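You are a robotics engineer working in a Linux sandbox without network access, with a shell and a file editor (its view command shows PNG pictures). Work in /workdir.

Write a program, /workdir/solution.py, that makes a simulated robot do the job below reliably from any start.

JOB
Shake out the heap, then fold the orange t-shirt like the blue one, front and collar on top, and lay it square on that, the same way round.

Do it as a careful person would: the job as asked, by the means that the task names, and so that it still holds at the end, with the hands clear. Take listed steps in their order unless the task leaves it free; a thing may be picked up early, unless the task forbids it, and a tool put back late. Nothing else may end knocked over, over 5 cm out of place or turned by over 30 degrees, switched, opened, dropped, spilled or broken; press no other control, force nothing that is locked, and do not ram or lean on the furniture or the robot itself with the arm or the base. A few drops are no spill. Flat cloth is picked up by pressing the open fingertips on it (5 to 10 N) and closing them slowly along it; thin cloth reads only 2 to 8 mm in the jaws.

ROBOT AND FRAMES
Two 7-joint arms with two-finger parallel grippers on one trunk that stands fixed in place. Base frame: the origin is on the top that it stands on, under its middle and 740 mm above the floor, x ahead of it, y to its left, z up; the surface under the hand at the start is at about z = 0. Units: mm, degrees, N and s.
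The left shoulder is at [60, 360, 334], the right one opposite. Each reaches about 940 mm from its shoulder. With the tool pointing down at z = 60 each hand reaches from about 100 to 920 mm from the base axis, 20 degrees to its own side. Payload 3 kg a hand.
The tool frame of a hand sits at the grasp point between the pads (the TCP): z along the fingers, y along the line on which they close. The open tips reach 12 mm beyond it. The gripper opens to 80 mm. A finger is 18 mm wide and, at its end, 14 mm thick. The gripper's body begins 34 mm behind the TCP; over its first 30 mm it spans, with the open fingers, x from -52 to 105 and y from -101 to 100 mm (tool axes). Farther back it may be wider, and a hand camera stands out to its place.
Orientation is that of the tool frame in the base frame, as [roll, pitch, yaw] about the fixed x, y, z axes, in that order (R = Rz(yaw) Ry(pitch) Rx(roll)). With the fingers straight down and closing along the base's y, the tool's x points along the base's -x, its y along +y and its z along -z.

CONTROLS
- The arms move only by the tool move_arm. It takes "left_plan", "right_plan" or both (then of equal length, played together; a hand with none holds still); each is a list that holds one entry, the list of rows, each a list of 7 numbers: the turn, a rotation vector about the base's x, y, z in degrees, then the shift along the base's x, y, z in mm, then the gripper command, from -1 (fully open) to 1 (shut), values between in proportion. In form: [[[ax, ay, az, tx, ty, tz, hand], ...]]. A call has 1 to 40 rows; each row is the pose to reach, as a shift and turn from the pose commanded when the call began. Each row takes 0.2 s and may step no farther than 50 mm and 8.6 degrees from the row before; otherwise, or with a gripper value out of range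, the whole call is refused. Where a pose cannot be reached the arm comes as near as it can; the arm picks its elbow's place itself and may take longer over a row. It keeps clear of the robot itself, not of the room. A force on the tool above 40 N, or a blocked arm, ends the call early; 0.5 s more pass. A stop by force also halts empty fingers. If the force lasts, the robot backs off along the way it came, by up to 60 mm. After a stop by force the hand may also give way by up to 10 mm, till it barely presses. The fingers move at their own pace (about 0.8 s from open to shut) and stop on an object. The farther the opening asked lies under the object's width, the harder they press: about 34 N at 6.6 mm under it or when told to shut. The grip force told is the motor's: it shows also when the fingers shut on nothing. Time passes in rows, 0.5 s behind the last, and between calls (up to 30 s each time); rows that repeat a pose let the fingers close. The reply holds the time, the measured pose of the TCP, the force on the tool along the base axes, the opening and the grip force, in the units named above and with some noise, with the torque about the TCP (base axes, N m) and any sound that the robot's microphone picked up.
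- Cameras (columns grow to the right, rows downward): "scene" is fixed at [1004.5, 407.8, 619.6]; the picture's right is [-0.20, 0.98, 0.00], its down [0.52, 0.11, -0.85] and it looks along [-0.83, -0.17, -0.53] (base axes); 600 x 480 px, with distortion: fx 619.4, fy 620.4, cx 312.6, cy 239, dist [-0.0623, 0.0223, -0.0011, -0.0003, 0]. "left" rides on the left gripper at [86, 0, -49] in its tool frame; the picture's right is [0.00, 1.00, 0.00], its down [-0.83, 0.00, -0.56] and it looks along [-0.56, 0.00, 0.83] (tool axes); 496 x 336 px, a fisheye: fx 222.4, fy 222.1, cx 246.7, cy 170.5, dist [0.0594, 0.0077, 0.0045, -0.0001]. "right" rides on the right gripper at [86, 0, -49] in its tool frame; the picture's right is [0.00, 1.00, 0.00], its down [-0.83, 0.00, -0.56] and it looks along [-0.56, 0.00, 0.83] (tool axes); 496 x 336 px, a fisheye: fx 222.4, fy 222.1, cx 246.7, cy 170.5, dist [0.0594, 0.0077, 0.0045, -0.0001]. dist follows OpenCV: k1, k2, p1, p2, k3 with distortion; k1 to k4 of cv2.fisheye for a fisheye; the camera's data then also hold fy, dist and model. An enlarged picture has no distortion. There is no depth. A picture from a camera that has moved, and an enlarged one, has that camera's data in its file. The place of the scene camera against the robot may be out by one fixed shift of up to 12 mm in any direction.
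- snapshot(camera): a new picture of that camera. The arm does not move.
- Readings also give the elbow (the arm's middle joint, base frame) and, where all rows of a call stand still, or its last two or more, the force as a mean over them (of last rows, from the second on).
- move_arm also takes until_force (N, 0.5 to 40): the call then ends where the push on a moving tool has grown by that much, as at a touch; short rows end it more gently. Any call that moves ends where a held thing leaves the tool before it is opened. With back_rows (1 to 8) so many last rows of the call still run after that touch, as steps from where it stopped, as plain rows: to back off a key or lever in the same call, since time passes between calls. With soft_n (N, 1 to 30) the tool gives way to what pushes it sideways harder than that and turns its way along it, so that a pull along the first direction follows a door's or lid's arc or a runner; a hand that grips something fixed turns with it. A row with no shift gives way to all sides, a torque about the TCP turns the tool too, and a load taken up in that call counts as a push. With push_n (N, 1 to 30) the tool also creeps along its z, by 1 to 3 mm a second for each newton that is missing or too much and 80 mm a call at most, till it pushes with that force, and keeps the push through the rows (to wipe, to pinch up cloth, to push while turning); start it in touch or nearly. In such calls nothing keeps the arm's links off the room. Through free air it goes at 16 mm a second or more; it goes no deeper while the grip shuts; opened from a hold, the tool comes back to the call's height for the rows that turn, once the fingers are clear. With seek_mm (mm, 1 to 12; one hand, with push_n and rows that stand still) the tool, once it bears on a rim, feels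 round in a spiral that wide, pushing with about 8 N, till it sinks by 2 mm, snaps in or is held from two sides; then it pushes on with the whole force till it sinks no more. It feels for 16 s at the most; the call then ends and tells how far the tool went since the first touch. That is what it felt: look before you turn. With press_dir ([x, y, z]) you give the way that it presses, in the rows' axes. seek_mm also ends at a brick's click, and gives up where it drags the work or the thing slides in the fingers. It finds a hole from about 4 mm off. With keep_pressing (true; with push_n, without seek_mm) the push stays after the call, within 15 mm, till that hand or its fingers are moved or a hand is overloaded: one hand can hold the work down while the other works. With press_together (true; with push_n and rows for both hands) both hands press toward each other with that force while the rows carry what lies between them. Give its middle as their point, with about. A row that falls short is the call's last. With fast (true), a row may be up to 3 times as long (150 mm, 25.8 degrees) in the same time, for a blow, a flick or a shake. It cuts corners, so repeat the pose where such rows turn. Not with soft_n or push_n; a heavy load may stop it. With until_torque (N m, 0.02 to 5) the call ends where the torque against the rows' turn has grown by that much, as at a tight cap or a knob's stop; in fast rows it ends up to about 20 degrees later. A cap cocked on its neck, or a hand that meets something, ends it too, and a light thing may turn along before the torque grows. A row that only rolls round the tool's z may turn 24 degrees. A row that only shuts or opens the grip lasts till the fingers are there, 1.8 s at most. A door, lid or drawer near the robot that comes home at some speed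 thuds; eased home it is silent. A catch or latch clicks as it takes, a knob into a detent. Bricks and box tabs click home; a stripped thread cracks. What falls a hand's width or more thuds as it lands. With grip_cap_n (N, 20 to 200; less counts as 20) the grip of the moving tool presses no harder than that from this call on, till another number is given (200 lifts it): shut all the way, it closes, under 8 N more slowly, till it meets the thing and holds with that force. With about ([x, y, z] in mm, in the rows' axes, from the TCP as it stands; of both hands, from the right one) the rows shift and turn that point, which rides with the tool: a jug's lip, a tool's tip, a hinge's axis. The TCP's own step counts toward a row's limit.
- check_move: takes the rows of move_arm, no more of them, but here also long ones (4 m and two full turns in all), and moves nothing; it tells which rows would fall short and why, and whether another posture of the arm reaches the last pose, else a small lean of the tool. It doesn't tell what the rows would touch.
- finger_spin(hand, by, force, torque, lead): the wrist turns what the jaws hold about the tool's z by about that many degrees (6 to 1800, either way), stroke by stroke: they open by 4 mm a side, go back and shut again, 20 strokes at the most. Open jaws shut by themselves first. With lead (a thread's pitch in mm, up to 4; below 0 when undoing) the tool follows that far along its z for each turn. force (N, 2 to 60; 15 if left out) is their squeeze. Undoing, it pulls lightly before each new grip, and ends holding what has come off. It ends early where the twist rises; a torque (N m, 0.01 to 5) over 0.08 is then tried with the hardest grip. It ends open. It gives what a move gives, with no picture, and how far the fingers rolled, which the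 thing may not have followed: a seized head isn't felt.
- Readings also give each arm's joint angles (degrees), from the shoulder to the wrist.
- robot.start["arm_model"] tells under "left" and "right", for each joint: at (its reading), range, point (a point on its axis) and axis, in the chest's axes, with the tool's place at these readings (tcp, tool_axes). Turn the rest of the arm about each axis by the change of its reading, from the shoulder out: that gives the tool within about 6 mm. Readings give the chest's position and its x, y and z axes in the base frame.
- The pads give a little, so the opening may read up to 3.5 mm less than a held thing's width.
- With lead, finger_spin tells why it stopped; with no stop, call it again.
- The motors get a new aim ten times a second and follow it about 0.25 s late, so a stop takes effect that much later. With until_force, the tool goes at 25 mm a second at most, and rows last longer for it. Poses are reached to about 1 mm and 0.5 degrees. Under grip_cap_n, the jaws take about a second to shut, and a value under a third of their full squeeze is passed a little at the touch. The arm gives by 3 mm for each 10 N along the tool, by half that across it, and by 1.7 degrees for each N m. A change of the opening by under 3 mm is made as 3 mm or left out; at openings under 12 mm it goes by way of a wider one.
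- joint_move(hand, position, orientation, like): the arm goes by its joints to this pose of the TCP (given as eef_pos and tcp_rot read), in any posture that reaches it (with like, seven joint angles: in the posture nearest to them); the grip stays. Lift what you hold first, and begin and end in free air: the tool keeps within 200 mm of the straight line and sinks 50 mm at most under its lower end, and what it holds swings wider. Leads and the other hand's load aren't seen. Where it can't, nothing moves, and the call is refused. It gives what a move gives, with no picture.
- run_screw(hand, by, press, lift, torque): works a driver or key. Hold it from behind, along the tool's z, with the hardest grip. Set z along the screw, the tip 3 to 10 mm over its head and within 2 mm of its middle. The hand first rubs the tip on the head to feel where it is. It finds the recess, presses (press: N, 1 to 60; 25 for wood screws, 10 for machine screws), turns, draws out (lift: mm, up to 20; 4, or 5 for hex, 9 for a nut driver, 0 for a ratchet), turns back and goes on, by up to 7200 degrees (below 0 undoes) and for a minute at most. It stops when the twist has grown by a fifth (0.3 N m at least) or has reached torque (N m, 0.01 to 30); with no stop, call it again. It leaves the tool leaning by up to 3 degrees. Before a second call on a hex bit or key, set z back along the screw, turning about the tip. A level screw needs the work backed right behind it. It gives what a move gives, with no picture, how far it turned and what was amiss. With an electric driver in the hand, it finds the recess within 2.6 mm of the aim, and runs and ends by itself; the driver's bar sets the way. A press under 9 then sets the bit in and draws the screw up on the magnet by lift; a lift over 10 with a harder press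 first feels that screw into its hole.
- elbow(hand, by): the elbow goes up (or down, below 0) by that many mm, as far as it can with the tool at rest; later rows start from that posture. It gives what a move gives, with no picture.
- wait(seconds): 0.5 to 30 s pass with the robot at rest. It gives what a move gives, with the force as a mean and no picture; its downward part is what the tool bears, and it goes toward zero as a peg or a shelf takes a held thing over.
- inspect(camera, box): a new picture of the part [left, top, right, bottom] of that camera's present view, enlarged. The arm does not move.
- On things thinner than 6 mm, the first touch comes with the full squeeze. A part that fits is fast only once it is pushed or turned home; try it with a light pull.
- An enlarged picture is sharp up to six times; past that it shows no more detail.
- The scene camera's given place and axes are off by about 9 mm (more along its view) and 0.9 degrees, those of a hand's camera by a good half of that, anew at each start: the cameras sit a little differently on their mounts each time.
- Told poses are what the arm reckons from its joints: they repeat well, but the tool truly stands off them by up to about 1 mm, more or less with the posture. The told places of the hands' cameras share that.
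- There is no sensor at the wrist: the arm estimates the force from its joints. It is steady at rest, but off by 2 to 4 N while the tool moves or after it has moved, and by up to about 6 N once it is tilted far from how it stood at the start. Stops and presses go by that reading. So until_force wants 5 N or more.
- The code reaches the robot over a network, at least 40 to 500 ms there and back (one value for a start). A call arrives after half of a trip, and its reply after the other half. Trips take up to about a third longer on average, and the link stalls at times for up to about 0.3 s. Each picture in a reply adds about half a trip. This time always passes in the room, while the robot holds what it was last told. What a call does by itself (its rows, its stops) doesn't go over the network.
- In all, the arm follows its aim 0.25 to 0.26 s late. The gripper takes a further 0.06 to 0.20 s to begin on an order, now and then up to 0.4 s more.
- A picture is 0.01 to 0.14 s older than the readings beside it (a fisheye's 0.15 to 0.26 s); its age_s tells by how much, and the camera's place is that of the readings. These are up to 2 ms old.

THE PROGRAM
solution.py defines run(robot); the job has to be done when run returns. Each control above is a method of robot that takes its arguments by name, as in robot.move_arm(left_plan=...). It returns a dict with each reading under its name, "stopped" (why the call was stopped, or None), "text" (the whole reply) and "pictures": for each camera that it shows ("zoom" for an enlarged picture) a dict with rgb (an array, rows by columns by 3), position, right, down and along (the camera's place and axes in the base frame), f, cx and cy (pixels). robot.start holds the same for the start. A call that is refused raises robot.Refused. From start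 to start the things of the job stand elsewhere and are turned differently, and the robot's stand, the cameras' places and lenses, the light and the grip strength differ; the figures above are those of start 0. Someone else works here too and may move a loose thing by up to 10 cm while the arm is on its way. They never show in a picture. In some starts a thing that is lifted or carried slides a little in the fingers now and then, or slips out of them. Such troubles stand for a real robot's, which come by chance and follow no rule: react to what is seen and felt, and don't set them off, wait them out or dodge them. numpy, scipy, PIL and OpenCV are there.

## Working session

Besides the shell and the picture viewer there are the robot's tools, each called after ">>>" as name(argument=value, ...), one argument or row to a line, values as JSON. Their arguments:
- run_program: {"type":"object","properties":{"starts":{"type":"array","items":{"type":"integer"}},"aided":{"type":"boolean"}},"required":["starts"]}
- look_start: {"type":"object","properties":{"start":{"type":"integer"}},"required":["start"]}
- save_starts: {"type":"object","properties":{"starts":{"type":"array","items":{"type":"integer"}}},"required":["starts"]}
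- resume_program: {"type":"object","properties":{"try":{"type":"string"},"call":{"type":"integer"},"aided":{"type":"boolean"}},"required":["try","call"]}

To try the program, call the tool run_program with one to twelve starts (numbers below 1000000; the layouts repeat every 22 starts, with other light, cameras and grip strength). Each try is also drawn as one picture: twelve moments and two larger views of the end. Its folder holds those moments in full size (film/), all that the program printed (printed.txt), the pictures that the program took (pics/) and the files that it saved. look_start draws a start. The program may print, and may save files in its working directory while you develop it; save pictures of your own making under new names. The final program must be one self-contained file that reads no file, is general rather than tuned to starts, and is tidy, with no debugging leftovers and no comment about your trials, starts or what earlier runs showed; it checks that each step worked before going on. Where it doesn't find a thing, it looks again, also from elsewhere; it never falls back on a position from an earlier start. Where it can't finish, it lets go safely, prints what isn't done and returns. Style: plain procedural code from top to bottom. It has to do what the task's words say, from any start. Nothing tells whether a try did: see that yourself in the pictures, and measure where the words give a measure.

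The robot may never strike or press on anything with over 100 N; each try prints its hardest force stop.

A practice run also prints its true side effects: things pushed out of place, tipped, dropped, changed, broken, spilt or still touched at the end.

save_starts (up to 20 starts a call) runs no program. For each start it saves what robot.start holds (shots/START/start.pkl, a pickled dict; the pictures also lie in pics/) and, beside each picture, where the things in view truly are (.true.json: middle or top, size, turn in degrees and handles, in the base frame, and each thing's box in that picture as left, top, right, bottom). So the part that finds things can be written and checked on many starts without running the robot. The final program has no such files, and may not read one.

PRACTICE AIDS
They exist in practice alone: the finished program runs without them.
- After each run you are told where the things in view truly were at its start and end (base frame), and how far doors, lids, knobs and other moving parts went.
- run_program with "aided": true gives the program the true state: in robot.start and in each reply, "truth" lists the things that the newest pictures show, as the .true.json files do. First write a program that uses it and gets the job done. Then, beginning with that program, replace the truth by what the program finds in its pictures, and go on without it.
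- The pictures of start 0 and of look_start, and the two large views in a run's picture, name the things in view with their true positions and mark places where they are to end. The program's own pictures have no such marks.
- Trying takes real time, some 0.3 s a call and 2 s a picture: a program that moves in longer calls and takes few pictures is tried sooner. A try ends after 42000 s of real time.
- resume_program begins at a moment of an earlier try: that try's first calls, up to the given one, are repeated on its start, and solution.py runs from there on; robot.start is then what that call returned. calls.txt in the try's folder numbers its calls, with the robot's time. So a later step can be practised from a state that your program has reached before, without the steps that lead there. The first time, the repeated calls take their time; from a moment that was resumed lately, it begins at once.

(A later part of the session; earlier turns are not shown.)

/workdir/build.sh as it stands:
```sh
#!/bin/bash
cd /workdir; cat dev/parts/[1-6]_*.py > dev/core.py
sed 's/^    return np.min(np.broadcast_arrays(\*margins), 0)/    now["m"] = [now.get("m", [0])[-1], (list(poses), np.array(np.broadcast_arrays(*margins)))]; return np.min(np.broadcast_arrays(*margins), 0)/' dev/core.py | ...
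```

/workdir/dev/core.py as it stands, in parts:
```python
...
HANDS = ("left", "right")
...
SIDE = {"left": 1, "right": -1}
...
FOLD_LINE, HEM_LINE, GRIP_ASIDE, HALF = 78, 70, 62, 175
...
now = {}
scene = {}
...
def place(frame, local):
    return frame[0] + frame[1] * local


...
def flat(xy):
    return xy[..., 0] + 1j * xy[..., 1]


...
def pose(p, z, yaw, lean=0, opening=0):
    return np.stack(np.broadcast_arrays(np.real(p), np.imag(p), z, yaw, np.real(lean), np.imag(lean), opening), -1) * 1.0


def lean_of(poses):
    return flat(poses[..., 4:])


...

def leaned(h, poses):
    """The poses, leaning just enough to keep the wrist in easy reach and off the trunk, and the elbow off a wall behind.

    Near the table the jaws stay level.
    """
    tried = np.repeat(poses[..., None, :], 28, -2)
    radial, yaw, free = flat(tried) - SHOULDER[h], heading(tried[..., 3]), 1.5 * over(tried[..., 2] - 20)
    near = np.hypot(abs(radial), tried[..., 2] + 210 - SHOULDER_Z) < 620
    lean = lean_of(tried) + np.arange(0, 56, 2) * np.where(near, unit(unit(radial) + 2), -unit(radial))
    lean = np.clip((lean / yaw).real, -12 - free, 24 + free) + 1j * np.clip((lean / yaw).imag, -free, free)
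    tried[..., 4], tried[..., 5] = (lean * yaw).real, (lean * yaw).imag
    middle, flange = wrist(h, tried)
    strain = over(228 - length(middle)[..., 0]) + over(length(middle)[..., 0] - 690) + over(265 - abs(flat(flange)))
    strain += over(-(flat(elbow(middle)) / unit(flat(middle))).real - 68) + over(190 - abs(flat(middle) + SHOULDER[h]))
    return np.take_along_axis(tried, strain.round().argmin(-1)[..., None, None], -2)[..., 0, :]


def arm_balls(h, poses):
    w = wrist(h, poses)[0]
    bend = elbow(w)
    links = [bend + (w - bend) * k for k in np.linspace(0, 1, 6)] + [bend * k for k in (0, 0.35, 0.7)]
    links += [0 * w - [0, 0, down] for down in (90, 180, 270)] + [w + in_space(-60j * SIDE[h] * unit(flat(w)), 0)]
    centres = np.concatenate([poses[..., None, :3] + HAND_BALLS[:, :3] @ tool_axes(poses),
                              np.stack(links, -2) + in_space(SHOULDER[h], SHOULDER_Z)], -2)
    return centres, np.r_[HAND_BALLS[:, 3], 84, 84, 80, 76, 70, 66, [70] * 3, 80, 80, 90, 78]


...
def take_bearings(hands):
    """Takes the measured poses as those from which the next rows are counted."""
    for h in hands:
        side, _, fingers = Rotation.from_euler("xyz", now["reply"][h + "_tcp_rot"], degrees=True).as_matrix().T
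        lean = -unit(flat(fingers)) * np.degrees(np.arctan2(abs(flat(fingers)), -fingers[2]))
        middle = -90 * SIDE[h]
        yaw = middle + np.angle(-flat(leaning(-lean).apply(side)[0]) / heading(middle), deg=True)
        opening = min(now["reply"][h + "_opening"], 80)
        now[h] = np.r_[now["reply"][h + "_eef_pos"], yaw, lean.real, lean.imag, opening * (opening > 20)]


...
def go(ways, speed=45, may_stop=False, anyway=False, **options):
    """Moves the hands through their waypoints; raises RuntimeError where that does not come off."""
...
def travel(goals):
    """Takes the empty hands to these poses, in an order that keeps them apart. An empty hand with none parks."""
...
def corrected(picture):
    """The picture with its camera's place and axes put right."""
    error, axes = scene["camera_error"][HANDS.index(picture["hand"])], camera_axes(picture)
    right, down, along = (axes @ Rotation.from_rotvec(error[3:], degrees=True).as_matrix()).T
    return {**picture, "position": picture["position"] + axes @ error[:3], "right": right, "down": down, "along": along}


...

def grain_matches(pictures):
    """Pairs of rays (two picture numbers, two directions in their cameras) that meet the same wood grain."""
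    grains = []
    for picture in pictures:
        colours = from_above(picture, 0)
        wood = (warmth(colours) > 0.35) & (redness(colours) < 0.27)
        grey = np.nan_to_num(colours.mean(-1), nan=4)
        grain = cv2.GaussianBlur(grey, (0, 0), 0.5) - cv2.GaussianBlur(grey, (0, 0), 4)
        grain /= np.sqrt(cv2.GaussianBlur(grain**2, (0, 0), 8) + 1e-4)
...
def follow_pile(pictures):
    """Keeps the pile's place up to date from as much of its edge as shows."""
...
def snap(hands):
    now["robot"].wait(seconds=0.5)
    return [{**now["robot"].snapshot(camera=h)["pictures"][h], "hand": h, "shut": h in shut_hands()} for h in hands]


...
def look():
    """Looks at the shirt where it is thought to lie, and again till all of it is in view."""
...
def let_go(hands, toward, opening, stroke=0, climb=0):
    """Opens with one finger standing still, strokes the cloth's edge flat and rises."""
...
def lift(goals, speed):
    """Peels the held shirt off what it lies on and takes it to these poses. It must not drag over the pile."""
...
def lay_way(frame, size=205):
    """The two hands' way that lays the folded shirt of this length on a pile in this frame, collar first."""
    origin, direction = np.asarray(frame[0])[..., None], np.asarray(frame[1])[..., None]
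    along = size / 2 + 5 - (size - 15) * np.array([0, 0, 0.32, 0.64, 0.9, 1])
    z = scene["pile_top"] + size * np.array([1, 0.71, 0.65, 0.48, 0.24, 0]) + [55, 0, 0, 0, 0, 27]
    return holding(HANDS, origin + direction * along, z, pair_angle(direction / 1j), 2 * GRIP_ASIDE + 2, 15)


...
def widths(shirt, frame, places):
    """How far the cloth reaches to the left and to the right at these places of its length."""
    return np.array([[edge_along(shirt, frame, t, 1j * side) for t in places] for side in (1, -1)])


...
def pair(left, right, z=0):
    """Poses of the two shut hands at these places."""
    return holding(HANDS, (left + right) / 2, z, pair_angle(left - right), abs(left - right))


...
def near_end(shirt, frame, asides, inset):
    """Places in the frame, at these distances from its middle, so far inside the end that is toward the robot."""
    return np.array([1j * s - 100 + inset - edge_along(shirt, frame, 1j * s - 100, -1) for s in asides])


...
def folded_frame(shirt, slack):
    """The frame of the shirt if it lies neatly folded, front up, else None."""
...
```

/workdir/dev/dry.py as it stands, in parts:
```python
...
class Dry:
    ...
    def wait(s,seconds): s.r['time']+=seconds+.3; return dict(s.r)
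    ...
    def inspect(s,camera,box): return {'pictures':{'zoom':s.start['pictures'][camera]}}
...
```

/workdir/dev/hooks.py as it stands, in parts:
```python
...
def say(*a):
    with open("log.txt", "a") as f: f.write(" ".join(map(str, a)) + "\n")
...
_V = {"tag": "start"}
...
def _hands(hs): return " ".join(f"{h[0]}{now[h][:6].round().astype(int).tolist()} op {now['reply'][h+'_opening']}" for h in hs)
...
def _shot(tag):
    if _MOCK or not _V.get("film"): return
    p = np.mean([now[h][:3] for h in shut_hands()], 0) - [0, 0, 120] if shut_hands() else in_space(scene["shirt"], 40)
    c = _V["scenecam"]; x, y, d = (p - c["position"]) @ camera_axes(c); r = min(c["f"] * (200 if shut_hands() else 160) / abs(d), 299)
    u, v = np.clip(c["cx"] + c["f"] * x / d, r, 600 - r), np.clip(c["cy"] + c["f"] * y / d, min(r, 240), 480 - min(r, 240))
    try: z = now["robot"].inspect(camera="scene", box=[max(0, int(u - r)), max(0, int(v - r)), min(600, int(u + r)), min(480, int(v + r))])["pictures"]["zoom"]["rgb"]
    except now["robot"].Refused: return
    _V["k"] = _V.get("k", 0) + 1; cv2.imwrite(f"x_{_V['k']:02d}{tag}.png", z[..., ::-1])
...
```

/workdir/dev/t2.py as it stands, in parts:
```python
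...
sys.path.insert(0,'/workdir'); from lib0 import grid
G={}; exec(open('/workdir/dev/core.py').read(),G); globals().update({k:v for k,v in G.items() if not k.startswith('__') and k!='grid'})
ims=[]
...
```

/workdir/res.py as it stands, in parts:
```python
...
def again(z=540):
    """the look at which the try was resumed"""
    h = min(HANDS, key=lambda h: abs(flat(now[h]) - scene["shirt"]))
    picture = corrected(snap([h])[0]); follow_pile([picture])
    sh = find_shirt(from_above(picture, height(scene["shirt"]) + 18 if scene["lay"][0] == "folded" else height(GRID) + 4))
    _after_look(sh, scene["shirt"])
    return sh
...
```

```bash
cd /workdir && for s in 1211 1222; do echo == $s; grep -v "fit \|elbow off" runs/062_start$s/log.txt | cut -c1-250 | head -48; done
```

```text
== 1211
survey t=17 c=15 (386.0693391115926-398.60400866738894j) ('(189,-561)@148', 41, [371.0, 257.0, 404.0, 699.0], [[4.4, -0.6, 6.9, -0.0, 0.1, 0.5], [5.0, 4.0, -4.5, 0.5, -0.1, 0.2]])
   pile (188,-564)@148 []
L1 t=28 c=19 real=39 step=start mid (387,-393) area 27 print 844 whole True held []
   pinch t=38 c=23 r[439, -316, 15, 60, 0, 0] op 3.4 [z16.1 F3 [z15.9 F2
   laid line (277,49)@112 270 span 0 off pile 475 t=48 c=26 r[380, -200, 150, 112, 0, 0] op 3.4
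   blue at (181,-566) [58.0]
L2 t=51 c=29 real=230 step=line mid (305,-75) area 37 print 0 whole False held ['right']
   pinch t=62 c=33 l[218, 28, 16, -90, 0, 0] op 5.0 [z17.4 F6 [z17.6 F4
   laid tips (335,0)@0 150 span 355 off pile 467 t=70 c=36 l[185, 128, 155, -90, 17, -6] op 4.8 r[185, -128, 155, 90, 17, 6] op 3.4
L3 t=70 c=39 real=453 step=held area 23 print 0 [[[-108, 71, 19], [-160, 145, 127], [-21, 95, 1], [-151, -127, 152], [-75, -125, 2], [-135, -4, 54]]]
   pinch t=83 c=45 l[304, 88, 14, -120, 0, 0] op 3.6 [z15.6 F2 [z14.7 F4
   laid tips (335,0)@0 150 span 355 off pile 467 t=90 c=48 l[185, 128, 155, -90, 17, -6] op 3.6 r[185, -128, 155, 90, 17, 6] op 3.4
L4 t=90 c=51 real=678 step=held area 31 print 0 [[[-16, -152, 3], [-21, 111, 8], [-152, 142, 146], [-151, -127, 151], [-100, -20, 11], [-130, -21, 49]]]
L5 t=106 c=58 real=782 step=tips mid (225,-18) area 59 print 0 whole True held []
   flat hem
   wrist off right [420.0, -383.0, 21.0, 58.0, -6.0, -10.0, 80.0] [-14.0, 20.0, 17.4, 153.2, 77.1, 4.2, -132.5]
   pushed t=130 c=64 goal (493,-278)@148 thought (487,-275)@148 l[460, 570, 340, -50, 0, 0] op 33.6 r[409, -400, 140, 58, -6, -10] op 80.0
   pile (370,-231)@-168 []
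L6 t=133 c=67 real=816 step=pushed mid (225,-16) area 58 print 0 whole True held []
   flat hem
   REFUSED joint_move it found no way there; nothing moved [225.59276532893767, -261.10544364868235, 140.0]
   TEXT  arm can: row 17 (row 17: the arm would meet the other arm; short by 29.0 mm and 2.0 degrees) right_eef_pos: [460.5, -570.2, 340.0] right_tcp_rot: [-180.0, 0.0, -130.1] right_wrist_force: [1.0, 0.0, -1.1] right_torque: [0.16, 0.01, -0.05] rig
step broken off: a hand fell short
   recover t=143 c=69 l[252, -248, 146, 10, -11, -2] op 79.8 r[460, -571, 340, 50, 0, 0] op 80.0 ['[z15.6 F2', '[z14.7 F4']
L7 t=154 c=74 real=833 step=pushedX mid (225,-16) area 58 print 0 whole True held []
   flat hem
   REFUSED joint_move it found no way there; nothing moved [225.36109937616308, -260.90476673770917, 140.0]
   TEXT  arm can: row 17 (row 17: the arm would meet the other arm; short by 29.0 mm and 2.0 degrees) right_eef_pos: [460.8, -570.6, 340.1] right_tcp_rot: [-179.9, -0.1, -130.2] right_wrist_force: [1.2, 1.0, -0.5] right_torque: [-0.16, 0.03, -0.13] r
step broken off: a hand fell short
   recover t=163 c=76 l[251, -248, 145, 10, -11, -2] op 79.8 r[461, -570, 340, 50, 0, 0] op 80.0 ['[z15.6 F2', '[z14.7 F4']
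L8 t=173 c=81 real=848 step=pushedX mid (226,-16) area 58 print 0 whole True held []
   flat hem
   REFUSED joint_move it found no way there; nothing moved [225.85995847044177, -260.29684591506117, 140.0]
   TEXT  arm can: row 17 (row 17: the arm would meet the other arm; short by 29.0 mm and 2.0 degrees) right_eef_pos: [460.6, -570.6, 340.5] right_tcp_rot: [180.0, 0.0, -129.8] right_wrist_force: [0.0, 0.2, -1.7] right_torque: [0.11, -0.01, 0.05] righ
step broken off: a hand fell short
   recover t=182 c=83 l[251, -248, 145, 10, -12, -2] op 79.8 r[461, -570, 341, 50, 0, 0] op 80.0 ['[z15.6 F2', '[z14.7 F4']
L9 t=192 c=88 real=865 step=pushedX mid (225,-16) area 58 print 0 whole True held []
   pinch t=208 c=93 l[302, 101, 14, -105, 0, 0] op 3.8 [z15.5 F2 [z14.5 F6
   laid line (471,-51)@-45 270 span 0 off pile 82 t=219 c=96 l[280, 140, 150, -45, 2, -1] op 3.6
   pile (375,-231)@-168 [([370.0, -236.0, 30.0], 102.0), ([372.0, -238.0, 10.0], 100.0)]
   blue at (370,-236) [102.0]
L10 t=221 c=99 real=1029 step=line mid (376,20) area 53 print 912 whole True held ['left']
   pinch t=233 c=103 r[527, -110, 14, 150, 0, 0] op 4.4 [z15.7 F2 [z15.1 F2
   laid tips (320,15)@0 150 span 355 off pile 171 t=241 c=106 l[170, 143, 155, -90, 23, -8] op 3.6 r[170, -113, 155, 90, 15, 6] op 4.2
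L11 t=241 c=109 real=1206 step=held area 19 print 0 [[[-61, 24, 15], [-150, 141, 151], [-18, 109, 1], [-151, -138, 156], [-94, -94, 2], [-117, 3, 47]]]
   pinch t=253 c=115 l[291, 118, 15, -120, 0, 0] op 4.2 [z15.9 F1 [z15.0 F2
   laid tips (320,15)@0 150 span 355 off pile 171 t=261 c=118 l[170, 143, 155, -90, 23, -8] op 4.2 r[170, -113, 155, 90, 15, 6] op 4.2
L12 t=261 c=121 real=1413 step=held area 29 print 0 [[[-59, -150, 2], [-14, 109, 2], [-154, 140, 145], [-151, -138, 155], [-148, -6, 6], [-126, -9, 48]]]
== 1222
survey t=18 c=15 (275.9301675977654+293.6033519553073j) ('(415,58)@-127', 41, [547.0, 257.0, 257.0, 430.0], [[-6.2, -0.7, -0.8, 0.8, -0.2, 0.4], [2.1, -0.2, 4.0, 0.0, -0.2, 0.1]])
   pile (415,58)@-127 []
L1 t=30 c=19 real=33 step=start mid (278,292) area 27 print 1019 whole True held []
step broken off: stopped in row 17 (left hand): the force on the tool passed its limit at 40 N (the readings are from after the stop); the commanded pose is now the measured one
   recover t=39 c=22 l[426, 34, 24, -127, -13, -18] op 80.0 r[460, -570, 340, 50, 0, 0] op 80.0 
L2 t=46 c=28 real=49 step=startX mid (278,292) area 27 print 1025 whole True held []
   pinch t=57 c=32 l[359, 262, 18, -45, 0, 0] op 4.1 [z18.7 F4 STOP [z18.3 F6
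   laid line (295,-134)@-60 270 span 0 off pile 132 t=68 c=35 l[160, 100, 150, -60, 13, -5] op 4.0
   blue at (492,129) [145.0]
L3 t=71 c=38 real=282 step=line mid (200,10) area 42 print 3281 whole True held ['left']
   pinch t=82 c=42 r[299, -162, 15, 105, 0, 0] op 4.1 [z16.0 F2 [z15.3 F1
   laid tips (274,5)@7 150 span 355 off pile 50 t=90 c=45 l[108, 112, 155, -82, 22, -10] op 3.7 r[142, -142, 155, 98, 26, 10] op 4.0
L4 t=90 c=48 real=498 step=held area 25 print 0 [[[-154, -153, 144], [-93, -6, 28], [-155, 122, 133], [-23, -88, 1], [-64, 140, 2], [-134, 24, 49]]]
   pinch t=108 c=54 r[250, -78, 14, 120, 0, 0] op 3.2 [z15.6 F3 [z15.1 F4
   laid tips (274,5)@7 150 span 350 off pile 50 t=116 c=57 l[108, 112, 155, -82, 22, -10] op 3.7 r[142, -142, 155, 98, 26, 10] op 3.0
L5 t=116 c=60 real=807 step=held area 27 print 0 [[[-13, -87, 2], [-48, 183, 2], [-155, 121, 133], [-156, -142, 142], [-97, 28, 16], [-136, 30, 52]]]
   pile (488,132)@-125 []
L6 t=129 c=67 real=861 step=tips mid (158,21) area 56 print 0 whole True held []
   flat hem
   pinch t=147 c=74 l[181, 164, 17, -75, 5, -18] op 2.9 r[249, -82, 14, 105, 0, 0] op 3.1 [z17.7 F-0 [z17.3 F1 [z15.5 F3 [z15.0 F3
   laid hem (498,136)@23 355 span 256 off pile -75 t=157 c=77 l[246, 170, 183, -68, 17, -5] op 2.8 r[344, -67, 183, 112, 0, 0] op 2.8
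   release t=158 c=78 l[162, 135, 28, -68, 17, -8] op 2.8 r[260, -101, 22, 112, 2, 1] op 2.8
L7 t=166 c=83 real=1034 step=hem mid (345,74) area 109 print 0 whole True held []
   top (21,6)@0 True [[158, 189, 177], [206, 199, 187]]
   widths [[158, 189, 177, 155, 140, 142, 141, 143, 142, 143, 141], [206, 199, 187, 142, 143, 141, 142, 140, 144, 145, 141]] [[[-360, -137, 9], [-360, 131, 15], [-92, 187, 2], [-53, -203, 6], [-9, 7, 44], [-168, -4, 17]]]
   pinch t=184 c=90 l[362, 257, 17, 23, 18, 8] op 1.6 r[160, 120, 16, 23, 13, 5] op 3.9 [z18.6 F1 [z17.5 F0 [z17.2 F2 [z17.2 F4
step broken off: the left hand holds no cloth
   recover t=187 c=91 l[439, 90, 71, 23, 18, 8] op 0.0 r[191, 46, 30, 23, 9, 4] op 3.9 ['[z18.6 F1', '[z17.5 F0', '[z17.2 F2', '[z17.2 F4']
L8 t=199 c=100 real=1169 step=sleeveX mid (356,66) area 99 print 0 whole True held []
   widths [[144, 176, 190, 171, 124, 117, 110, 94, 79, 70, 69], [206, 199, 187, 139, 143, 141, 142, 140, 141, 142, 141]] [[[-361, -137, 9], [-362, 48, 17], [-101, 181, 4], [-53, -203, 6], [-15, 9, 46], [-174, -8, 17]]]
   pinch t=211 c=104 l[354, 249, 14, -157, 0, 0] op 2.6 [z15.6 F2 [z14.8 F2
   release t=213 c=105 l[429, 88, 71, -157, 0, 0] op 2.6
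L9 t=217 c=109 real=1238 step=sleeve mid (360,41) area 83 print 0 whole True held []
   widths [[82, 78, 80, 79, 81, 82, 81, 78, 71, 73, 72], [206, 199, 184, 142, 143, 141, 142, 140, 141, 142, 141]] [[[-361, -137, 9], [-352, 0, 16], [-104, -32, 57], [-53, -203, 6], [-12, 9, 45], [-173, -27, 23]]]
   pinch t=240 c=117 l[506, -36, 14, -157, 0, 0] op 2.4 r[247, -82, 15, 23, 0, 0] op 3.4 [z14.9 F2 [z14.6 F4 [z15.8 F2 [z15.4 F-0
   release t=242 c=118 l[436, 151, 71, -157, 0, 0] op 2.4 r[217, -8, 30, 23, 0, 0] op 3.4
L10 t=250 c=123 real=1388 step=sleeve mid (338,82) area 52 print 0 whole True held []
   widths [[87, 81, 83, 79, 83, 82, 84, 80, 74, 70, 69], [74, 70, 70, 66, 67, 65, 66, 64, 65, 66, 65]] [[[-357, 8, 21], [-352, 12, 21], [-107, -11, 50], [-47, 27, 67], [-12, 9, 45], [-173, 6, 31]]]
step broken off: the right hand holds no cloth
   recover t=282 c=137 l[176, 71, 16, -67, 0, 0] op 2.8 r[224, -43, 17, 113, 0, 0] op 28.1 ['[z16.7 F3', '[z16.4 F4', '[z15.8 F3', '[z15.5 F2', '[z15.4 F2', '[z14.8 F4', '[z15.7 F2', '[z14.5 F5']
L11 t=294 c=146 real=1689 step=halfX mid (344,83) area 51 print 0 whole True held []
   widths [[77, 74, 73, 74, 76, 80, 77, 70, 67, 63, 0], [78, 76, 77, 76, 74, 75, 73, 74, 67, 66, 0]] [[[-339, 4, 21], [-333, 8, 22], [-98, -18, 51], [-40, 21, 68], [-3, 2, 45], [-160, -1, 30]]]
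step broken off: the right hand holds no cloth
   recover t=325 c=160 l[186, 78, 15, -67, 0, 0] op 2.8 r[234, -36, 17, 113, 0, 0] op 28.1 ['[z16.6 F4', '[z16.4 F1', '[z15.8 F2', '[z15.3 F2', '[z15.5 F2', '[z15.0 F4', '[z15.2 F3', '[z14.5 F4']
L12 t=337 c=169 real=1975 step=halfX mid (345,84) area 50 print 0 whole True held []
   widths [[76, 72, 71, 75, 77, 81, 78, 69, 67, 67, 0], [77, 78, 76, 77, 76, 74, 75, 71, 64, 62, 0]] [[[-336, 8, 19], [-327, 12, 23], [-95, -18, 51], [-38, 20, 68], [0, 2, 45], [-158, 0, 30]]]
step broken off: the right hand holds no cloth
   recover t=368 c=183 l[185, 81, 15, -67, 0, 0] op 1.9 r[233, -33, 17, 113, 0, 0] op 28.1 ['[z16.5 F4', '[z16.2 F4', '[z16.5 F3', '[z16.2 F3', '[z16.2 F4', '[z15.6 F4', '[z15.7 F3', '[z14.8 F6']
```

```bash
cd /workdir && for s in 1210 1212 1213 1214 1215 1217 1218 1219 1220 1223; do echo == $s; awk '/step=hem/{b=""} {b=b"\n"$0} END{print b}' runs/062_start$s/log.txt | grep -E "widths|top |broken|step=half" | sed -E 's/, /,/g; s/ real=.*//' | cut -c1-200 | awk '/^L/{exit} {print}'; done
```

```text
== 1210
   top (19,1)@-0 True [[181,201,183],[160,160,165]]
   widths [[181,201,183,143,143,143,145,145,145,145,145],[160,160,165,145,143,145,146,146,146,146,146]] [[[-360,-145,10],[-356,144,13],[-81,196,5],[-97,-144,1],[-11,7,44],[-165,3,16]]]
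   widths [[88,83,73,73,76,73,73,73,70,68,65],[158,160,163,143,143,143,146,146,146,146,146]] [[[-360,-148,7],[-355,-13,17],[-76,-18,51],[-97,-144,1],[-15,8,43],[-167,-25,21]]]
   widths [[88,81,71,73,73,71,70,68,63,60,58],[63,65,63,63,60,63,63,68,71,83,78]] [[[-351,-45,11],[-349,-14,21],[-79,-17,48],[-89,-17,73],[-6,4,42],[-165,0,29]]]
   widths [[88,81,71,73,73,73,73,75,73,73,70],[65,68,65,68,63,63,61,58,58,53,48]] [[[-356,-21,14],[-351,9,22],[-80,-17,48],[-92,-20,73],[-6,4,42],[-167,4,29]]]
== 1212
   top (13,-2)@-2 True [[154,221,206],[154,193,207]]
   widths [[154,221,206,193,147,146,145,145,144,143,142],[154,193,207,190,146,147,148,146,144,145,149]] [[[-374,-141,20],[-379,131,13],[-78,209,8],[-116,-194,4],[-9,3,5],[-185,-1,5]]]
   widths [[70,71,70,71,71,70,72,71,70,69,66],[157,194,207,190,149,147,148,148,146,148,152]] [[[-374,-143,20],[-383,6,18],[-89,-64,21],[-116,-194,4],[-7,3,2],[-187,-34,7]]]
   widths [[70,73,73,74,73,73,72,74,70,69,66],[77,72,76,72,72,73,71,69,67,69,67]] [[[-373,-7,30],[-383,6,18],[-90,-48,19],[-116,9,11],[-7,1,2],[-188,-3,10]]]
== 1213
   top (26,6)@-0 True [[143,176,183],[160,185,180]]
   widths [[143,176,183,153,148,143,143,143,145,145,140],[160,185,180,141,143,143,143,143,144,144,141]] [[[-369,-136,9],[-370,132,17],[-108,174,1],[-87,-173,9],[-9,6,47],[-177,-1,16]]]
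   widths [[81,83,73,75,78,75,75,73,70,65,62],[160,185,178,141,143,143,143,143,144,144,146]] [[[-368,-140,9],[-373,-5,15],[-107,-35,56],[-87,-173,9],[-9,6,42],[-180,-27,20]]]
   widths [[86,86,78,78,78,78,75,73,67,62,60],[75,80,73,71,71,71,68,68,69,69,69]] [[[-365,-23,17],[-370,-3,23],[-113,-17,57],[-89,20,65],[-11,5,43],[-180,1,27]]]
== 1214
   top (30,7)@1 True [[147,187,180],[125,147,167]]
   widths [[147,187,180,158,146,142,143,146,145,148,144],[125,147,167,151,150,146,145,144,146,142,144]] [[[-373,-141,9],[-374,139,9],[-93,187,5],[-110,-160,8],[-4,1,47],[-179,0,15]]]
   widths [[92,91,86,82,81,79,79,76,77,73,70],[125,147,173,151,147,146,145,141,146,145,144]] [[[-373,-142,10],[-371,1,18],[-112,-19,54],[-110,-160,8],[-7,1,42],[-181,-24,20]]]
   widths [[84,91,84,82,78,79,77,76,74,73,68],[89,90,81,70,64,65,67,63,62,64,63]] [[[-366,-27,15],[-368,-1,18],[-124,-25,39],[-174,-50,20],[-14,-12,42],[-184,-1,23]]]
== 1215
   top (22,-0)@-2 True [[180,171,162],[204,200,189]]
   widths [[180,171,162,141,142,143,144,143,144,143,139],[204,200,189,145,144,146,142,143,142,146,147]] [[[-358,-144,16],[-365,127,13],[-52,134,17],[-57,-199,5],[-5,7,46],[-171,-3,15]]]
   widths [[75,73,72,71,72,71,74,73,74,73,69],[207,200,189,145,144,143,142,141,139,143,143]] [[[-359,-138,17],[-362,5,13],[-59,-49,59],[-57,-199,5],[-1,6,43],[-172,-30,22]]]
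   widths [[87,73,72,73,74,76,74,73,72,68,64],[72,73,72,65,64,65,67,68,69,68,69]] [[[-359,-13,19],[-361,3,13],[-57,-11,54],[-65,56,76],[-2,6,45],[-172,4,29]]]
== 1217
   top (12,-9)@-3 True [[163,207,191],[175,204,186]]
   widths [[163,207,191,172,140,142,140,141,142,144,137],[175,204,186,170,141,140,141,142,141,145,157]] [[[-359,-151,17],[-365,126,7],[-81,196,9],[-77,-198,4],[-5,5,49],[-175,-3,12]]]
   widths [[86,77,73,67,65,66,68,71,70,69,67],[175,202,186,172,141,140,141,142,141,143,154]] [[[-361,-150,17],[-367,4,17],[-78,-51,52],[-77,-198,4],[-8,6,47],[-177,-30,18]]]
   widths [[88,79,76,69,68,69,70,71,70,66,65],[75,72,66,64,63,65,64,65,64,63,64]] [[[-360,-15,26],[-368,6,16],[-77,-48,49],[-81,41,58],[-9,5,46],[-177,2,26]]]
step broken off: stopped in row 3 (right hand): the held thing left the tool; the commanded pose is now the measured one
== 1218
   top (22,3)@-1 True [[140,177,185],[150,179,194]]
   widths [[140,177,185,165,142,141,144,143,146,145,142],[150,179,194,160,137,142,144,146,145,145,148]] [[[-371,-150,9],[-367,134,14],[-100,184,1],[-107,-188,1],[-7,-1,50],[-180,-4,14]]]
   widths [[80,79,79,79,79,78,78,77,77,71,68],[147,178,194,163,139,142,144,146,145,145,148]] [[[-370,-150,8],[-366,8,24],[-105,-13,64],[-107,-188,1],[-8,1,44],[-182,-27,19]]]
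   widths [[86,83,79,79,79,78,78,77,77,74,70],[81,85,79,80,80,83,84,85,87,85,87]] [[[-372,-22,14],[-367,8,26],[-114,-5,55],[-128,11,60],[-10,-1,42],[-184,-4,23]]]
   widths [[83,83,79,82,81,79,81,80,80,77,73],[84,86,82,77,78,80,81,80,79,76,74]] [[[-375,-6,18],[-369,17,25],[-119,-5,54],[-134,12,56],[-13,-2,42],[-187,-2,22]]]
== 1219
   top (23,10)@-0 True [[135,153,187],[203,194,184]]
   widths [[135,153,187,160,141,142,144,144,144,142,138],[203,194,184,145,144,142,143,142,143,144,149]] [[[-356,-147,11],[-361,123,13],[-107,179,1],[-51,-194,4],[-6,9,47],[-173,-4,14]]]
   widths [[73,80,84,88,92,91,90,88,87,83,79],[204,194,184,142,144,142,142,142,143,144,146]] [[[-356,-146,11],[-359,16,8],[-110,-41,56],[-52,-194,5],[-9,9,46],[-174,-26,18]]]
   widths [[79,83,87,91,92,91,90,86,84,83,79],[71,75,71,67,65,61,63,58,64,78,57]] [[[-354,-27,17],[-360,16,11],[-114,-30,54],[-61,43,65],[-10,8,47],[-173,6,25]]]
   widths [[84,88,88,88,89,86,84,80,71,62,55],[74,75,71,67,68,67,68,69,84,98,62]] [[[-351,-41,17],[-352,-11,7],[-115,-30,54],[-61,43,65],[-9,9,47],[-173,2,26]]]
   widths [[81,85,87,88,89,88,87,83,79,70,63],[71,75,74,69,71,72,71,70,65,58,54]] [[[-356,14,31],[-358,3,12],[-118,-33,53],[-74,48,59],[-12,9,47],[-177,5,24]]]
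== 1220
   top (2,6)@-0 True [[179,181,182],[154,175,163]]
   widths [[179,181,182,179,142,144,144,147,145,146,141],[154,175,163,154,143,146,145,143,143,144,146]] [[[-382,-147,9],[-368,125,17],[-82,161,1],[-78,-131,24],[-8,-4,3],[-182,-1,5]]]
   widths [[69,69,66,66,66,66,66,68,69,66,63],[157,175,166,156,144,146,146,143,143,144,146]] [[[-383,-146,8],[-371,-10,23],[-68,2,23],[-79,-132,24],[-8,-3,2],[-183,-31,7]]]
   widths [[72,72,69,69,67,69,66,68,69,66,63],[74,65,68,71,71,71,70,68,66,65,65]] [[[-378,-24,23],[-374,9,23],[-69,14,12],[-76,35,24],[-10,-4,2],[-182,-1,10]]]
== 1223
   top (16,-2)@-1 True [[185,206,186],[167,187,175]]
   widths [[185,206,186,142,142,143,145,147,146,143,142],[167,187,175,141,142,145,146,144,145,146,151]] [[[-355,-150,12],[-365,133,15],[-77,201,1],[-100,-166,1],[-11,3,46],[-171,1,15]]]
   widths [[77,84,76,72,72,73,73,69,71,75,77],[167,187,175,141,142,145,143,144,145,146,149]] [[[-357,-147,15],[-360,41,14],[-76,-24,65],[-100,-166,1],[-11,2,44],[-170,-27,21]]]
   widths [[77,84,76,72,74,73,70,67,69,68,72],[81,77,68,61,62,60,63,64,65,68,66]] [[[-355,-42,13],[-357,29,14],[-73,-10,57],[-99,19,58],[-11,2,43],[-171,1,30]]]
```

```bash
cd /workdir && cat > dev/xc.py <<'E'
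# experiment lib: clamps on the fold
import inspect as _insp
exec(open(__file__).read().split("def leaned(h, poses):")[1].split("def arm_balls")[0].join(["def leaned(h, poses):", ""]).replace("-free, free)", "-free - _V.get('side', 0), free + _V.get('side', 0))"))
def jaw(h, tag):
    now["robot"].wait(seconds=0.5)
    z = now["robot"].inspect(camera=h, box=[150, 175, 345, 305])["pictures"]["zoom"]["rgb"]
    _V["k"] = _V.get("k", 0) + 1; cv2.imwrite(f"x_{_V['k']:02d}{h[0]}{tag}.png", z[..., ::-1])
def fold_grips(shirt, frame, aside=66):
    middle = -np.diff(widths(shirt, frame, (55 - HALF, 70 - HALF)).mean(1))[0] / 2
    ends = near_end(shirt, frame, middle + np.array([1, -1]) * (aside - 8), 0) + [8j, -8j]
    return ends
def clamp(frame, ends, V, film=True):
    """V[h] = dict(bite, inset, tilt, z, still)"""
    inward = frame[1]; _V["side"] = 12
    grips = pair(*place(frame, ends + np.array([V[h]["inset"] for h in HANDS])))
    ref = pair(*place(frame, ends.real.mean() + 1j * ends.imag))
    def at(h, z, gap):
        v = V[h]; gap = np.asarray(gap)
        p = flat(grips[h]) - inward * (v["bite"] / 2 - v["still"] * (v["bite"] - gap) / 2)
        return pose(p, z, ref[h][3], lean_of(ref[h]) - inward * v["tilt"], gap)
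    travel({h: at(h, 150, V[h]["bite"]) + pose(SIDE[h] * 1j * inward * 80, 0, 0) for h in HANDS})
    go({h: at(h, np.array([150, 60]), V[h]["bite"]) for h in HANDS}, 100, anyway=True)
    for h in HANDS:
        v = V[h]; _V["tries"] = []
        go({h: at(h, v["z"] + np.array([25, 15, 8, 4, 2, 0]), v["bite"])}, may_stop=True, anyway=True, until_force=25)
        if film: jaw(h, "down")
        gaps = np.r_[np.linspace(v["bite"], 12, 6)[1:], 0, 0]
        zs = v["z"] + v.get("dz", 0) * (1 - gaps / v["bite"])
        way = at(h, zs, gaps)
        if film:
            go({h: way[:3]}, may_stop=True, anyway=True); jaw(h, "mid")
        go({h: way[3 * film:]}, may_stop=True, anyway=True)
        if film: jaw(h, "shut")
        say(h, v, *_V["tries"], now["reply"][h + "_opening"])
def flip(size):
    scene["lay"] = None, None; _V["tag"] = "folded"
    lift({h: way[0] for h, way in lay_way(scene["pile"], size).items()}, 45)
    follow_pile([corrected(p) for p in snap(HANDS)])
    scene["shirt"] = scene["pile"][0]
    go(lay_way(scene["pile"], size))
    let_go(HANDS, -scene["pile"][1], 30, 30)
    scene["lay"] = "folded", None
    folded_frame(look(), 0); _shot("end")
E
python3 - <<'E'
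s=open('/workdir/dev/xc.py').read()
core=open('/workdir/dev/core.py').read()
l="def leaned(h, poses):"+core.split("def leaned(h, poses):")[1].split("def arm_balls")[0].replace("-free, free)", "-free - _V.get('side', 0), free + _V.get('side', 0))")
a=s.index('import inspect'); b=s.index('def jaw')
open('/workdir/dev/xc.py','w').write(s[:a]+l+s[b:])
E
cat > /tmp/x.py <<'E'
def experiment():
    sh = again(); frame = scene["lay"][1]; ends = fold_grips(sh, frame); say(ends)
    clamp(frame, ends, dict(left=dict(bite=46, inset=36, tilt=0, z=16.5, still=1), right=dict(bite=46, inset=36, tilt=7, z=18, still=1, dz=-1.5)))
    go({h: now[h] + pose(frame[1] * 10, 50, 0) for h in HANDS}, anyway=True)
    for h in HANDS: jaw(h, "up")
    say(_hands(HANDS))
E
python3 res.py 062:1218:10 -- dev/xc.py /tmp/x.py; cat dev/dry.py | head -60
```

```text
1372 dev/core.py
062_start1218 call 123
# dry run of solution.py (an experiment) with a robot that only follows; reports IK trouble
import sys,os,pickle,json,numpy as np,shutil
from scipy.spatial.transform import Rotation as Rot
sys.path.insert(0,'/workdir/dev'); import kin
class Refused(Exception): pass
class Dry:
    Refused=Refused
    def __init__(s,i,say):
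        s.start=pickle.load(open(f'/workdir/shots/{i}/start.pkl','rb')); s.say=say
        s.r=dict(s.start); s.r['pictures']={}; s.q={h:s.start[h+'_joint angles'] for h in ('left','right')}; s.n=0
    def gaps(s,Q,n,bad=''):
        g=gp=999
        for i in range(n):
            sp=[kin.spheres(h,Q[h][i] if h in Q else s.q[h]) for h in ('left','right')]
            if kin.gap(*sp)<g:
                D=np.linalg.norm(sp[0][:,None,:3]-sp[1][None,:,:3],axis=2)-sp[0][:,None,3]-sp[1][None,:,3]; a,b=np.unravel_index(D.argmin(),D.shape)
                info=f"row {i}/{n} {list(Q)} L{a}{sp[0][a,:3].round()} R{b}{sp[1][b,:3].round()} q3 {[int((Q[h][i] if h in Q else s.q[h])[2]) for h in ('left','right')]}"
            g=min(g,kin.gap(*sp)); gp=min(gp,kin.gap(sp[0],kin.POLE),kin.gap(sp[1],kin.POLE))
        if bad or g<5 or gp<10: s.say(f'!! call {s.n} gap {g:.0f} pole {gp:.0f}',bad,info)
    def move_arm(s,left_plan=None,right_plan=None,fast=False,**kw):
        n=None; Q={}; s.n+=1; bad=''
        assert not(fast and 'push_n' in kw)
        for h,p in (('left',left_plan),('right',right_plan)):
            if p is None: continue
            json.dumps([p,fast,kw])
            a=np.array(p[0]); assert 1<=len(a)<=40 and a.shape[1]==7 and n in (None,len(a)); n=len(a)
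            assert np.abs(a[:,6]).max()<=1,a[:,6]
            b=np.vstack([np.zeros(7),a]); k=3 if fast else 1
            assert np.linalg.norm(np.diff(b[:,3:6],axis=0),axis=1).max()<=50*k,'step'
            R=Rot.from_rotvec(b[:,:3],degrees=True)
            assert np.degrees((R[1:]*R[:-1].inv()).magnitude()).max()<=8.6*k,'turn'
            Q[h]=[]; R0=Rot.from_euler('xyz',s.r[h+'_tcp_rot'],degrees=True)
            for i in range(n):
                s.q[h],e,ea,mg=kin.ik(h,np.array(s.r[h+'_eef_pos'])+a[i,3:6],(R[i+1]*R0).as_matrix(),s.q[h],9); Q[h].append(s.q[h])
                if e>3 or ea>2: bad=f' REACH {h} row {i} {np.round(np.array(s.r[h+"_eef_pos"])+a[i,3:6])} e={e:.0f} {ea:.0f} q={np.round(s.q[h])}'
            s.r[h+'_eef_pos']=[round(float(v),1) for v in np.array(s.r[h+'_eef_pos'])+a[-1,3:6]]
            s.r[h+'_tcp_rot']=list((R[-1]*R0).as_euler('xyz',degrees=True))
            s.r[h+'_opening']=max(4,40*(1-a[-1,6])); s.r[h+'_joint angles']=list(s.q[h])
        s.gaps(Q,n,bad)
        s.r['time']=round(s.r['time']+.2*n+.7,1); s.r['stopped']=None
        return dict(s.r)
    def joint_move(s,hand,position,orientation,like):
        json.dumps([position,orientation,like]); s.n+=1
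        q,e,ea,mg=kin.ik(hand,np.array(position),Rot.from_euler('xyz',orientation,degrees=True).as_matrix(),like,30)
        s.gaps({hand:np.linspace(s.q[hand],q,10)},10,f' JM REACH {hand} {np.round(position)} {e:.0f} {ea:.0f} {np.round(q)}' if e>3 or ea>2 else '')
        s.q[hand]=q; s.r[hand+'_eef_pos']=[round(v,1) for v in position]; s.r[hand+'_tcp_rot']=orientation; s.r[hand+'_joint angles']=list(q)
        s.r['time']=round(s.r['time']+2.4,1); s.r['stopped']=None
        return dict(s.r)
    def elbow(s,hand,by): return dict(s.r)
    def wait(s,seconds): s.r['time']+=seconds+.3; return dict(s.r)
    def snapshot(s,camera): return {'pictures':{camera:s.start['pictures'][camera]}}
    def inspect(s,camera,box): return {'pictures':{'zoom':s.start['pictures'][camera]}}
if __name__=='__main__':
    d='/tmp/mock/dry'; shutil.rmtree(d,ignore_errors=True); os.makedirs(d); os.chdir(d); os.environ['MOCKDIR']=d
    G={}; exec(compile(open('/workdir/solution.py').read(),'solution.py','exec'),G)
    G['run'](Dry(int(sys.argv[1]) if len(sys.argv)>1 else 10,G['say']))
    for l in open('log.txt'):
        if not l.startswith(('down','pinched')): print(l.rstrip()[:150])
```

>>> resume_program(
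  try="062_start1218",
  call=123,
  aided=true,
)

```text
start 1218: the program ran to its end; ended at 307 s after 28 calls; force stops 0; side effects: toddler tee is still touched; picture: runs/063_start1218/film.png
truly, at the start (base frame, mm): orange t-shirt middle [369.0, 369.0, 33.0], its own corners (two of the hem, then the upper outer ends) [[306.0, 287.0, 3.0], [384.0, 330.0, 1.0], [466.0, 344.0, 4.0], [289.0, 429.0, 1.0]], the middle of its top edge [426.0, 453.0, 11.0], 23% lying open; folded blue t-shirt middle [547.0, 167.0, 30.0], turned 141.0 degrees; folded yellow t-shirt middle [549.0, 157.0, 10.0], turned 138.0 degrees
truly, at the end (base frame, mm): orange t-shirt middle [458.0, 143.0, 47.0], its own corners (two of the hem, then the upper outer ends) [[541.0, 170.0, 43.0], [523.0, 209.0, 43.0], [446.0, 138.0, 51.0], [431.0, 149.0, 51.0]], the middle of its top edge [530.0, 176.0, 42.0], 20% lying open; folded blue t-shirt middle [555.0, 172.0, 30.0], turned 141.0 degrees; folded yellow t-shirt middle [557.0, 163.0, 10.0], turned 139.0 degrees
```

```bash
cd /workdir; cat runs/063_*/log.txt | cut -c1-250; cat xv.py; python3 xv.py 063 390 4 x
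```

```text
   pile (546,169)@-129 [([547.0, 167.0, 30.0], 141.0)]
   blue at (547,167) [141.0]
L1 t=270 c=2 real=1035 step=resumed mid (457,147) area 29 print 0 whole True held []
[-175.+67.j -166.-65.j]
left {'bite': 46, 'inset': 36, 'tilt': 0, 'z': 16.5, 'still': 1} [z18.7 F7 [z18.6 F6 [z19.2 F5 5.9
right {'bite': 46, 'inset': 36, 'tilt': 7, 'z': 18, 'still': 1, 'dz': -1.5} [z18.5 F3 [z18.3 F6 [z18.0 F8 7.0
l[385, 180, 66, -61, 0, 0] op 4.8 r[458, 70, 66, 119, -1, -12] op 6.7
end t=304 c=28 real=1385
# xv.py <try> [size] [cols] [filter]: all v_/x_/z_ pictures of the newest tries of that number, in time order
from lib0 import *
import sys,glob,os
T=sys.argv[1]; N=int(sys.argv[2]) if len(sys.argv)>2 else 300; C=int(sys.argv[3]) if len(sys.argv)>3 else 5; F=sys.argv[4] if len(sys.argv)>4 else 'vxz'
ims=[]
for d in sorted(glob.glob(f'runs/{T}_*')):
    fs=[f for f in glob.glob(d+'/[vxz]_*.png') if os.path.basename(f)[0] in F and 'v_1done' not in f]
    for f in sorted(fs,key=lambda f:'vxz'.index(os.path.basename(f)[0])*100+int(os.path.basename(f)[2:4])):
        i=np.array(Image.open(f).convert('RGB'))
        if '/v_' in f: i=i[40:-40,40:-40]
        k=N/max(i.shape[:2]); i=cv2.resize(i,None,fx=k,fy=k,interpolation=cv2.INTER_AREA if k<1 else cv2.INTER_CUBIC)
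        ims.append(cv2.putText(i,os.path.basename(f)[:-4],(3,14),0,.5,(255,255,0),1))
grid(ims,C)
```

View /tmp/m.png

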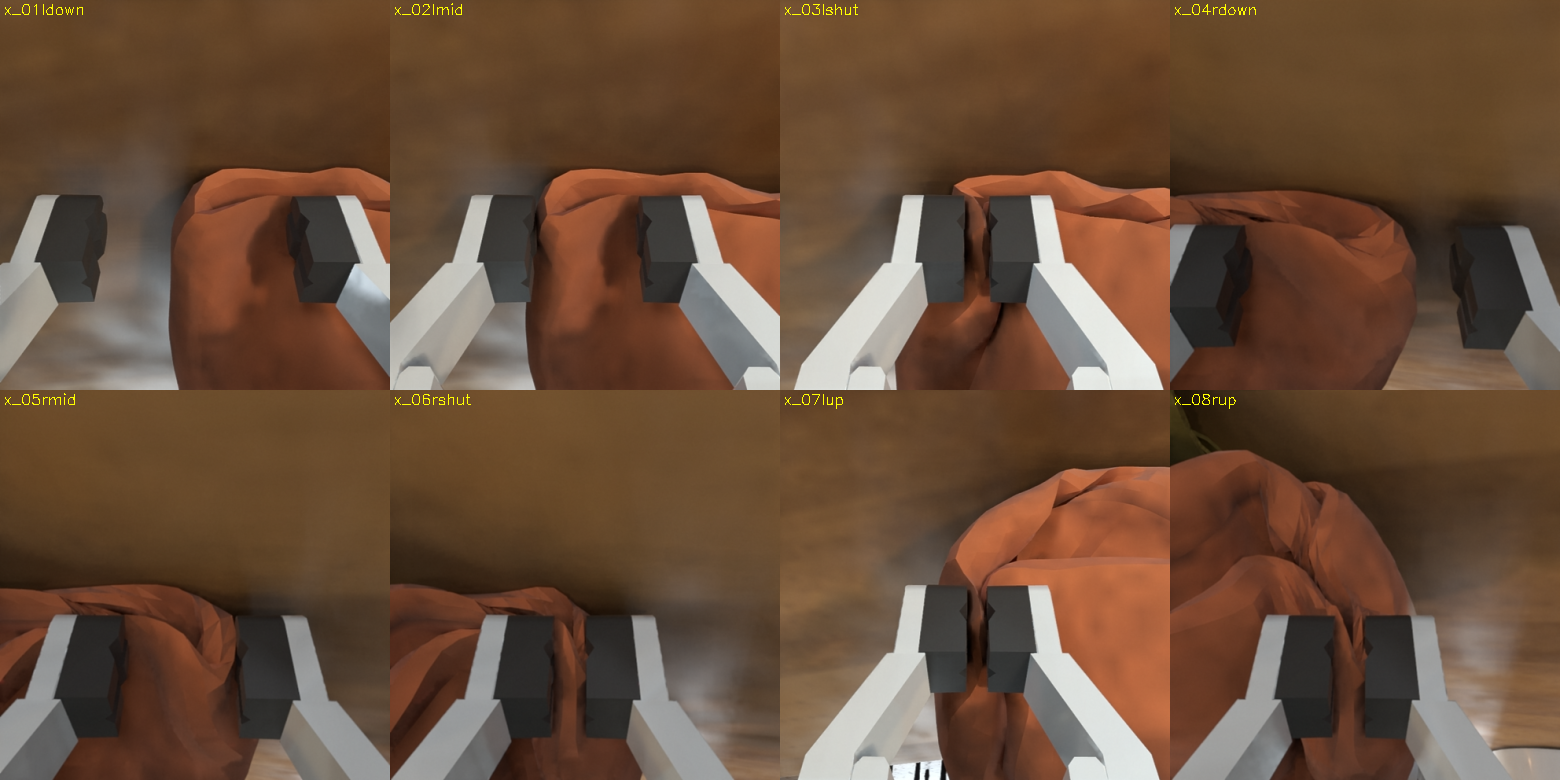

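```bash
cd /workdir; cat > /tmp/x.py <<'E'
def experiment():
    sh = again(); frame = scene["lay"][1]; ends = fold_grips(sh, frame); say(ends)
    v = dict(bite=48, inset=40, tilt=7, z=18, still=1, dz=-1.5)
    clamp(frame, ends, dict(left=v, right=v), False)
    flip(15 - ends.real.mean())
E
python3 res.py 062:1218:10 -- dev/xc.py /tmp/x.py
```

```text
1372 dev/core.py
062_start1218 call 123
```

>>> resume_program(
  try="062_start1218",
  call=123,
  aided=true,
)

```text
start 1218: the program ran to its end; ended at 311 s after 22 calls; force stops 0; side effects: none; picture: runs/064_start1218/film.png
truly, at the start (base frame, mm): orange t-shirt middle [369.0, 369.0, 33.0], its own corners (two of the hem, then the upper outer ends) [[306.0, 287.0, 3.0], [384.0, 330.0, 1.0], [466.0, 344.0, 4.0], [289.0, 429.0, 1.0]], the middle of its top edge [426.0, 453.0, 11.0], 23% lying open; folded blue t-shirt middle [547.0, 167.0, 30.0], turned 141.0 degrees; folded yellow t-shirt middle [549.0, 157.0, 10.0], turned 138.0 degrees
truly, at the end (base frame, mm): orange t-shirt middle [604.0, 224.0, 58.0], its own corners (two of the hem, then the upper outer ends) [[581.0, 147.0, 52.0], [556.0, 158.0, 56.0], [592.0, 199.0, 64.0], [591.0, 249.0, 54.0]], the middle of its top edge [580.0, 129.0, 43.0], 23% lying open; folded blue t-shirt middle [570.0, 183.0, 30.0], turned 144.0 degrees
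```

```bash
cd /workdir; cat runs/064_*/log.txt | cut -c1-280; python3 xv.py 064 450 3 xz
```

```text
   pile (546,169)@-129 [([547.0, 167.0, 30.0], 141.0)]
   blue at (547,167) [141.0]
L1 t=270 c=2 real=2 step=resumed mid (457,147) area 29 print 0 whole True held []
[-175.+67.j -166.-65.j]
   wrist off left [359.0, 166.0, 18.0, -61.0, -6.0, -3.0, 48.0] [33.0, 20.0, -9.2, 155.1, -64.4, 2.8, 28.2]
left {'bite': 48, 'inset': 40, 'tilt': 7, 'z': 18, 'still': 1, 'dz': -1.5} [z18.0 F3 [z18.3 F5 7.0
right {'bite': 48, 'inset': 40, 'tilt': 7, 'z': 18, 'still': 1, 'dz': -1.5} [z19.2 F4 [z17.7 F4 5.2
   hang [[[-33, 27, 134], [-23, -3, 127], [1, 8, 204], [-12, -17, 237], [-14, 23, 120], [-10, 5, 223]]]
   pile (558,179)@-129 [([562.0, 177.0, 30.0], 141.0), ([560.0, 165.0, 10.0], 139.0)]
   release t=299 c=15 l[555, 275, 68, -39, -12, 9] op 7.0 r[653, 196, 68, 141, 1, -19] op 4.8
   pile (568,187)@-126 [([570.0, 183.0, 30.0], 144.0)]
   blue at (570,183) [144.0]
L2 t=309 c=20 real=315 step=folded mid (595,212) area 24 print 4338 whole True held []
   folded NO size (178,163) fill 0.82 jut [10, 6, 8, 4] at (-39,12)@9 54
   true [[[24, 34, 52], [30, 7, 56], [-24, 12, 64], [-64, -18, 54], [40, 43, 43], [-51, 7, 58]]] [([[-136, 44, 62], [-98, -76, 50], [58, -40, 45], [18, 90, 55]], 88.0, 0.23)] [([570.0, 183.0, 30.0], 144.0)] (568,187)@-126
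end t=309 c=22 real=317
```

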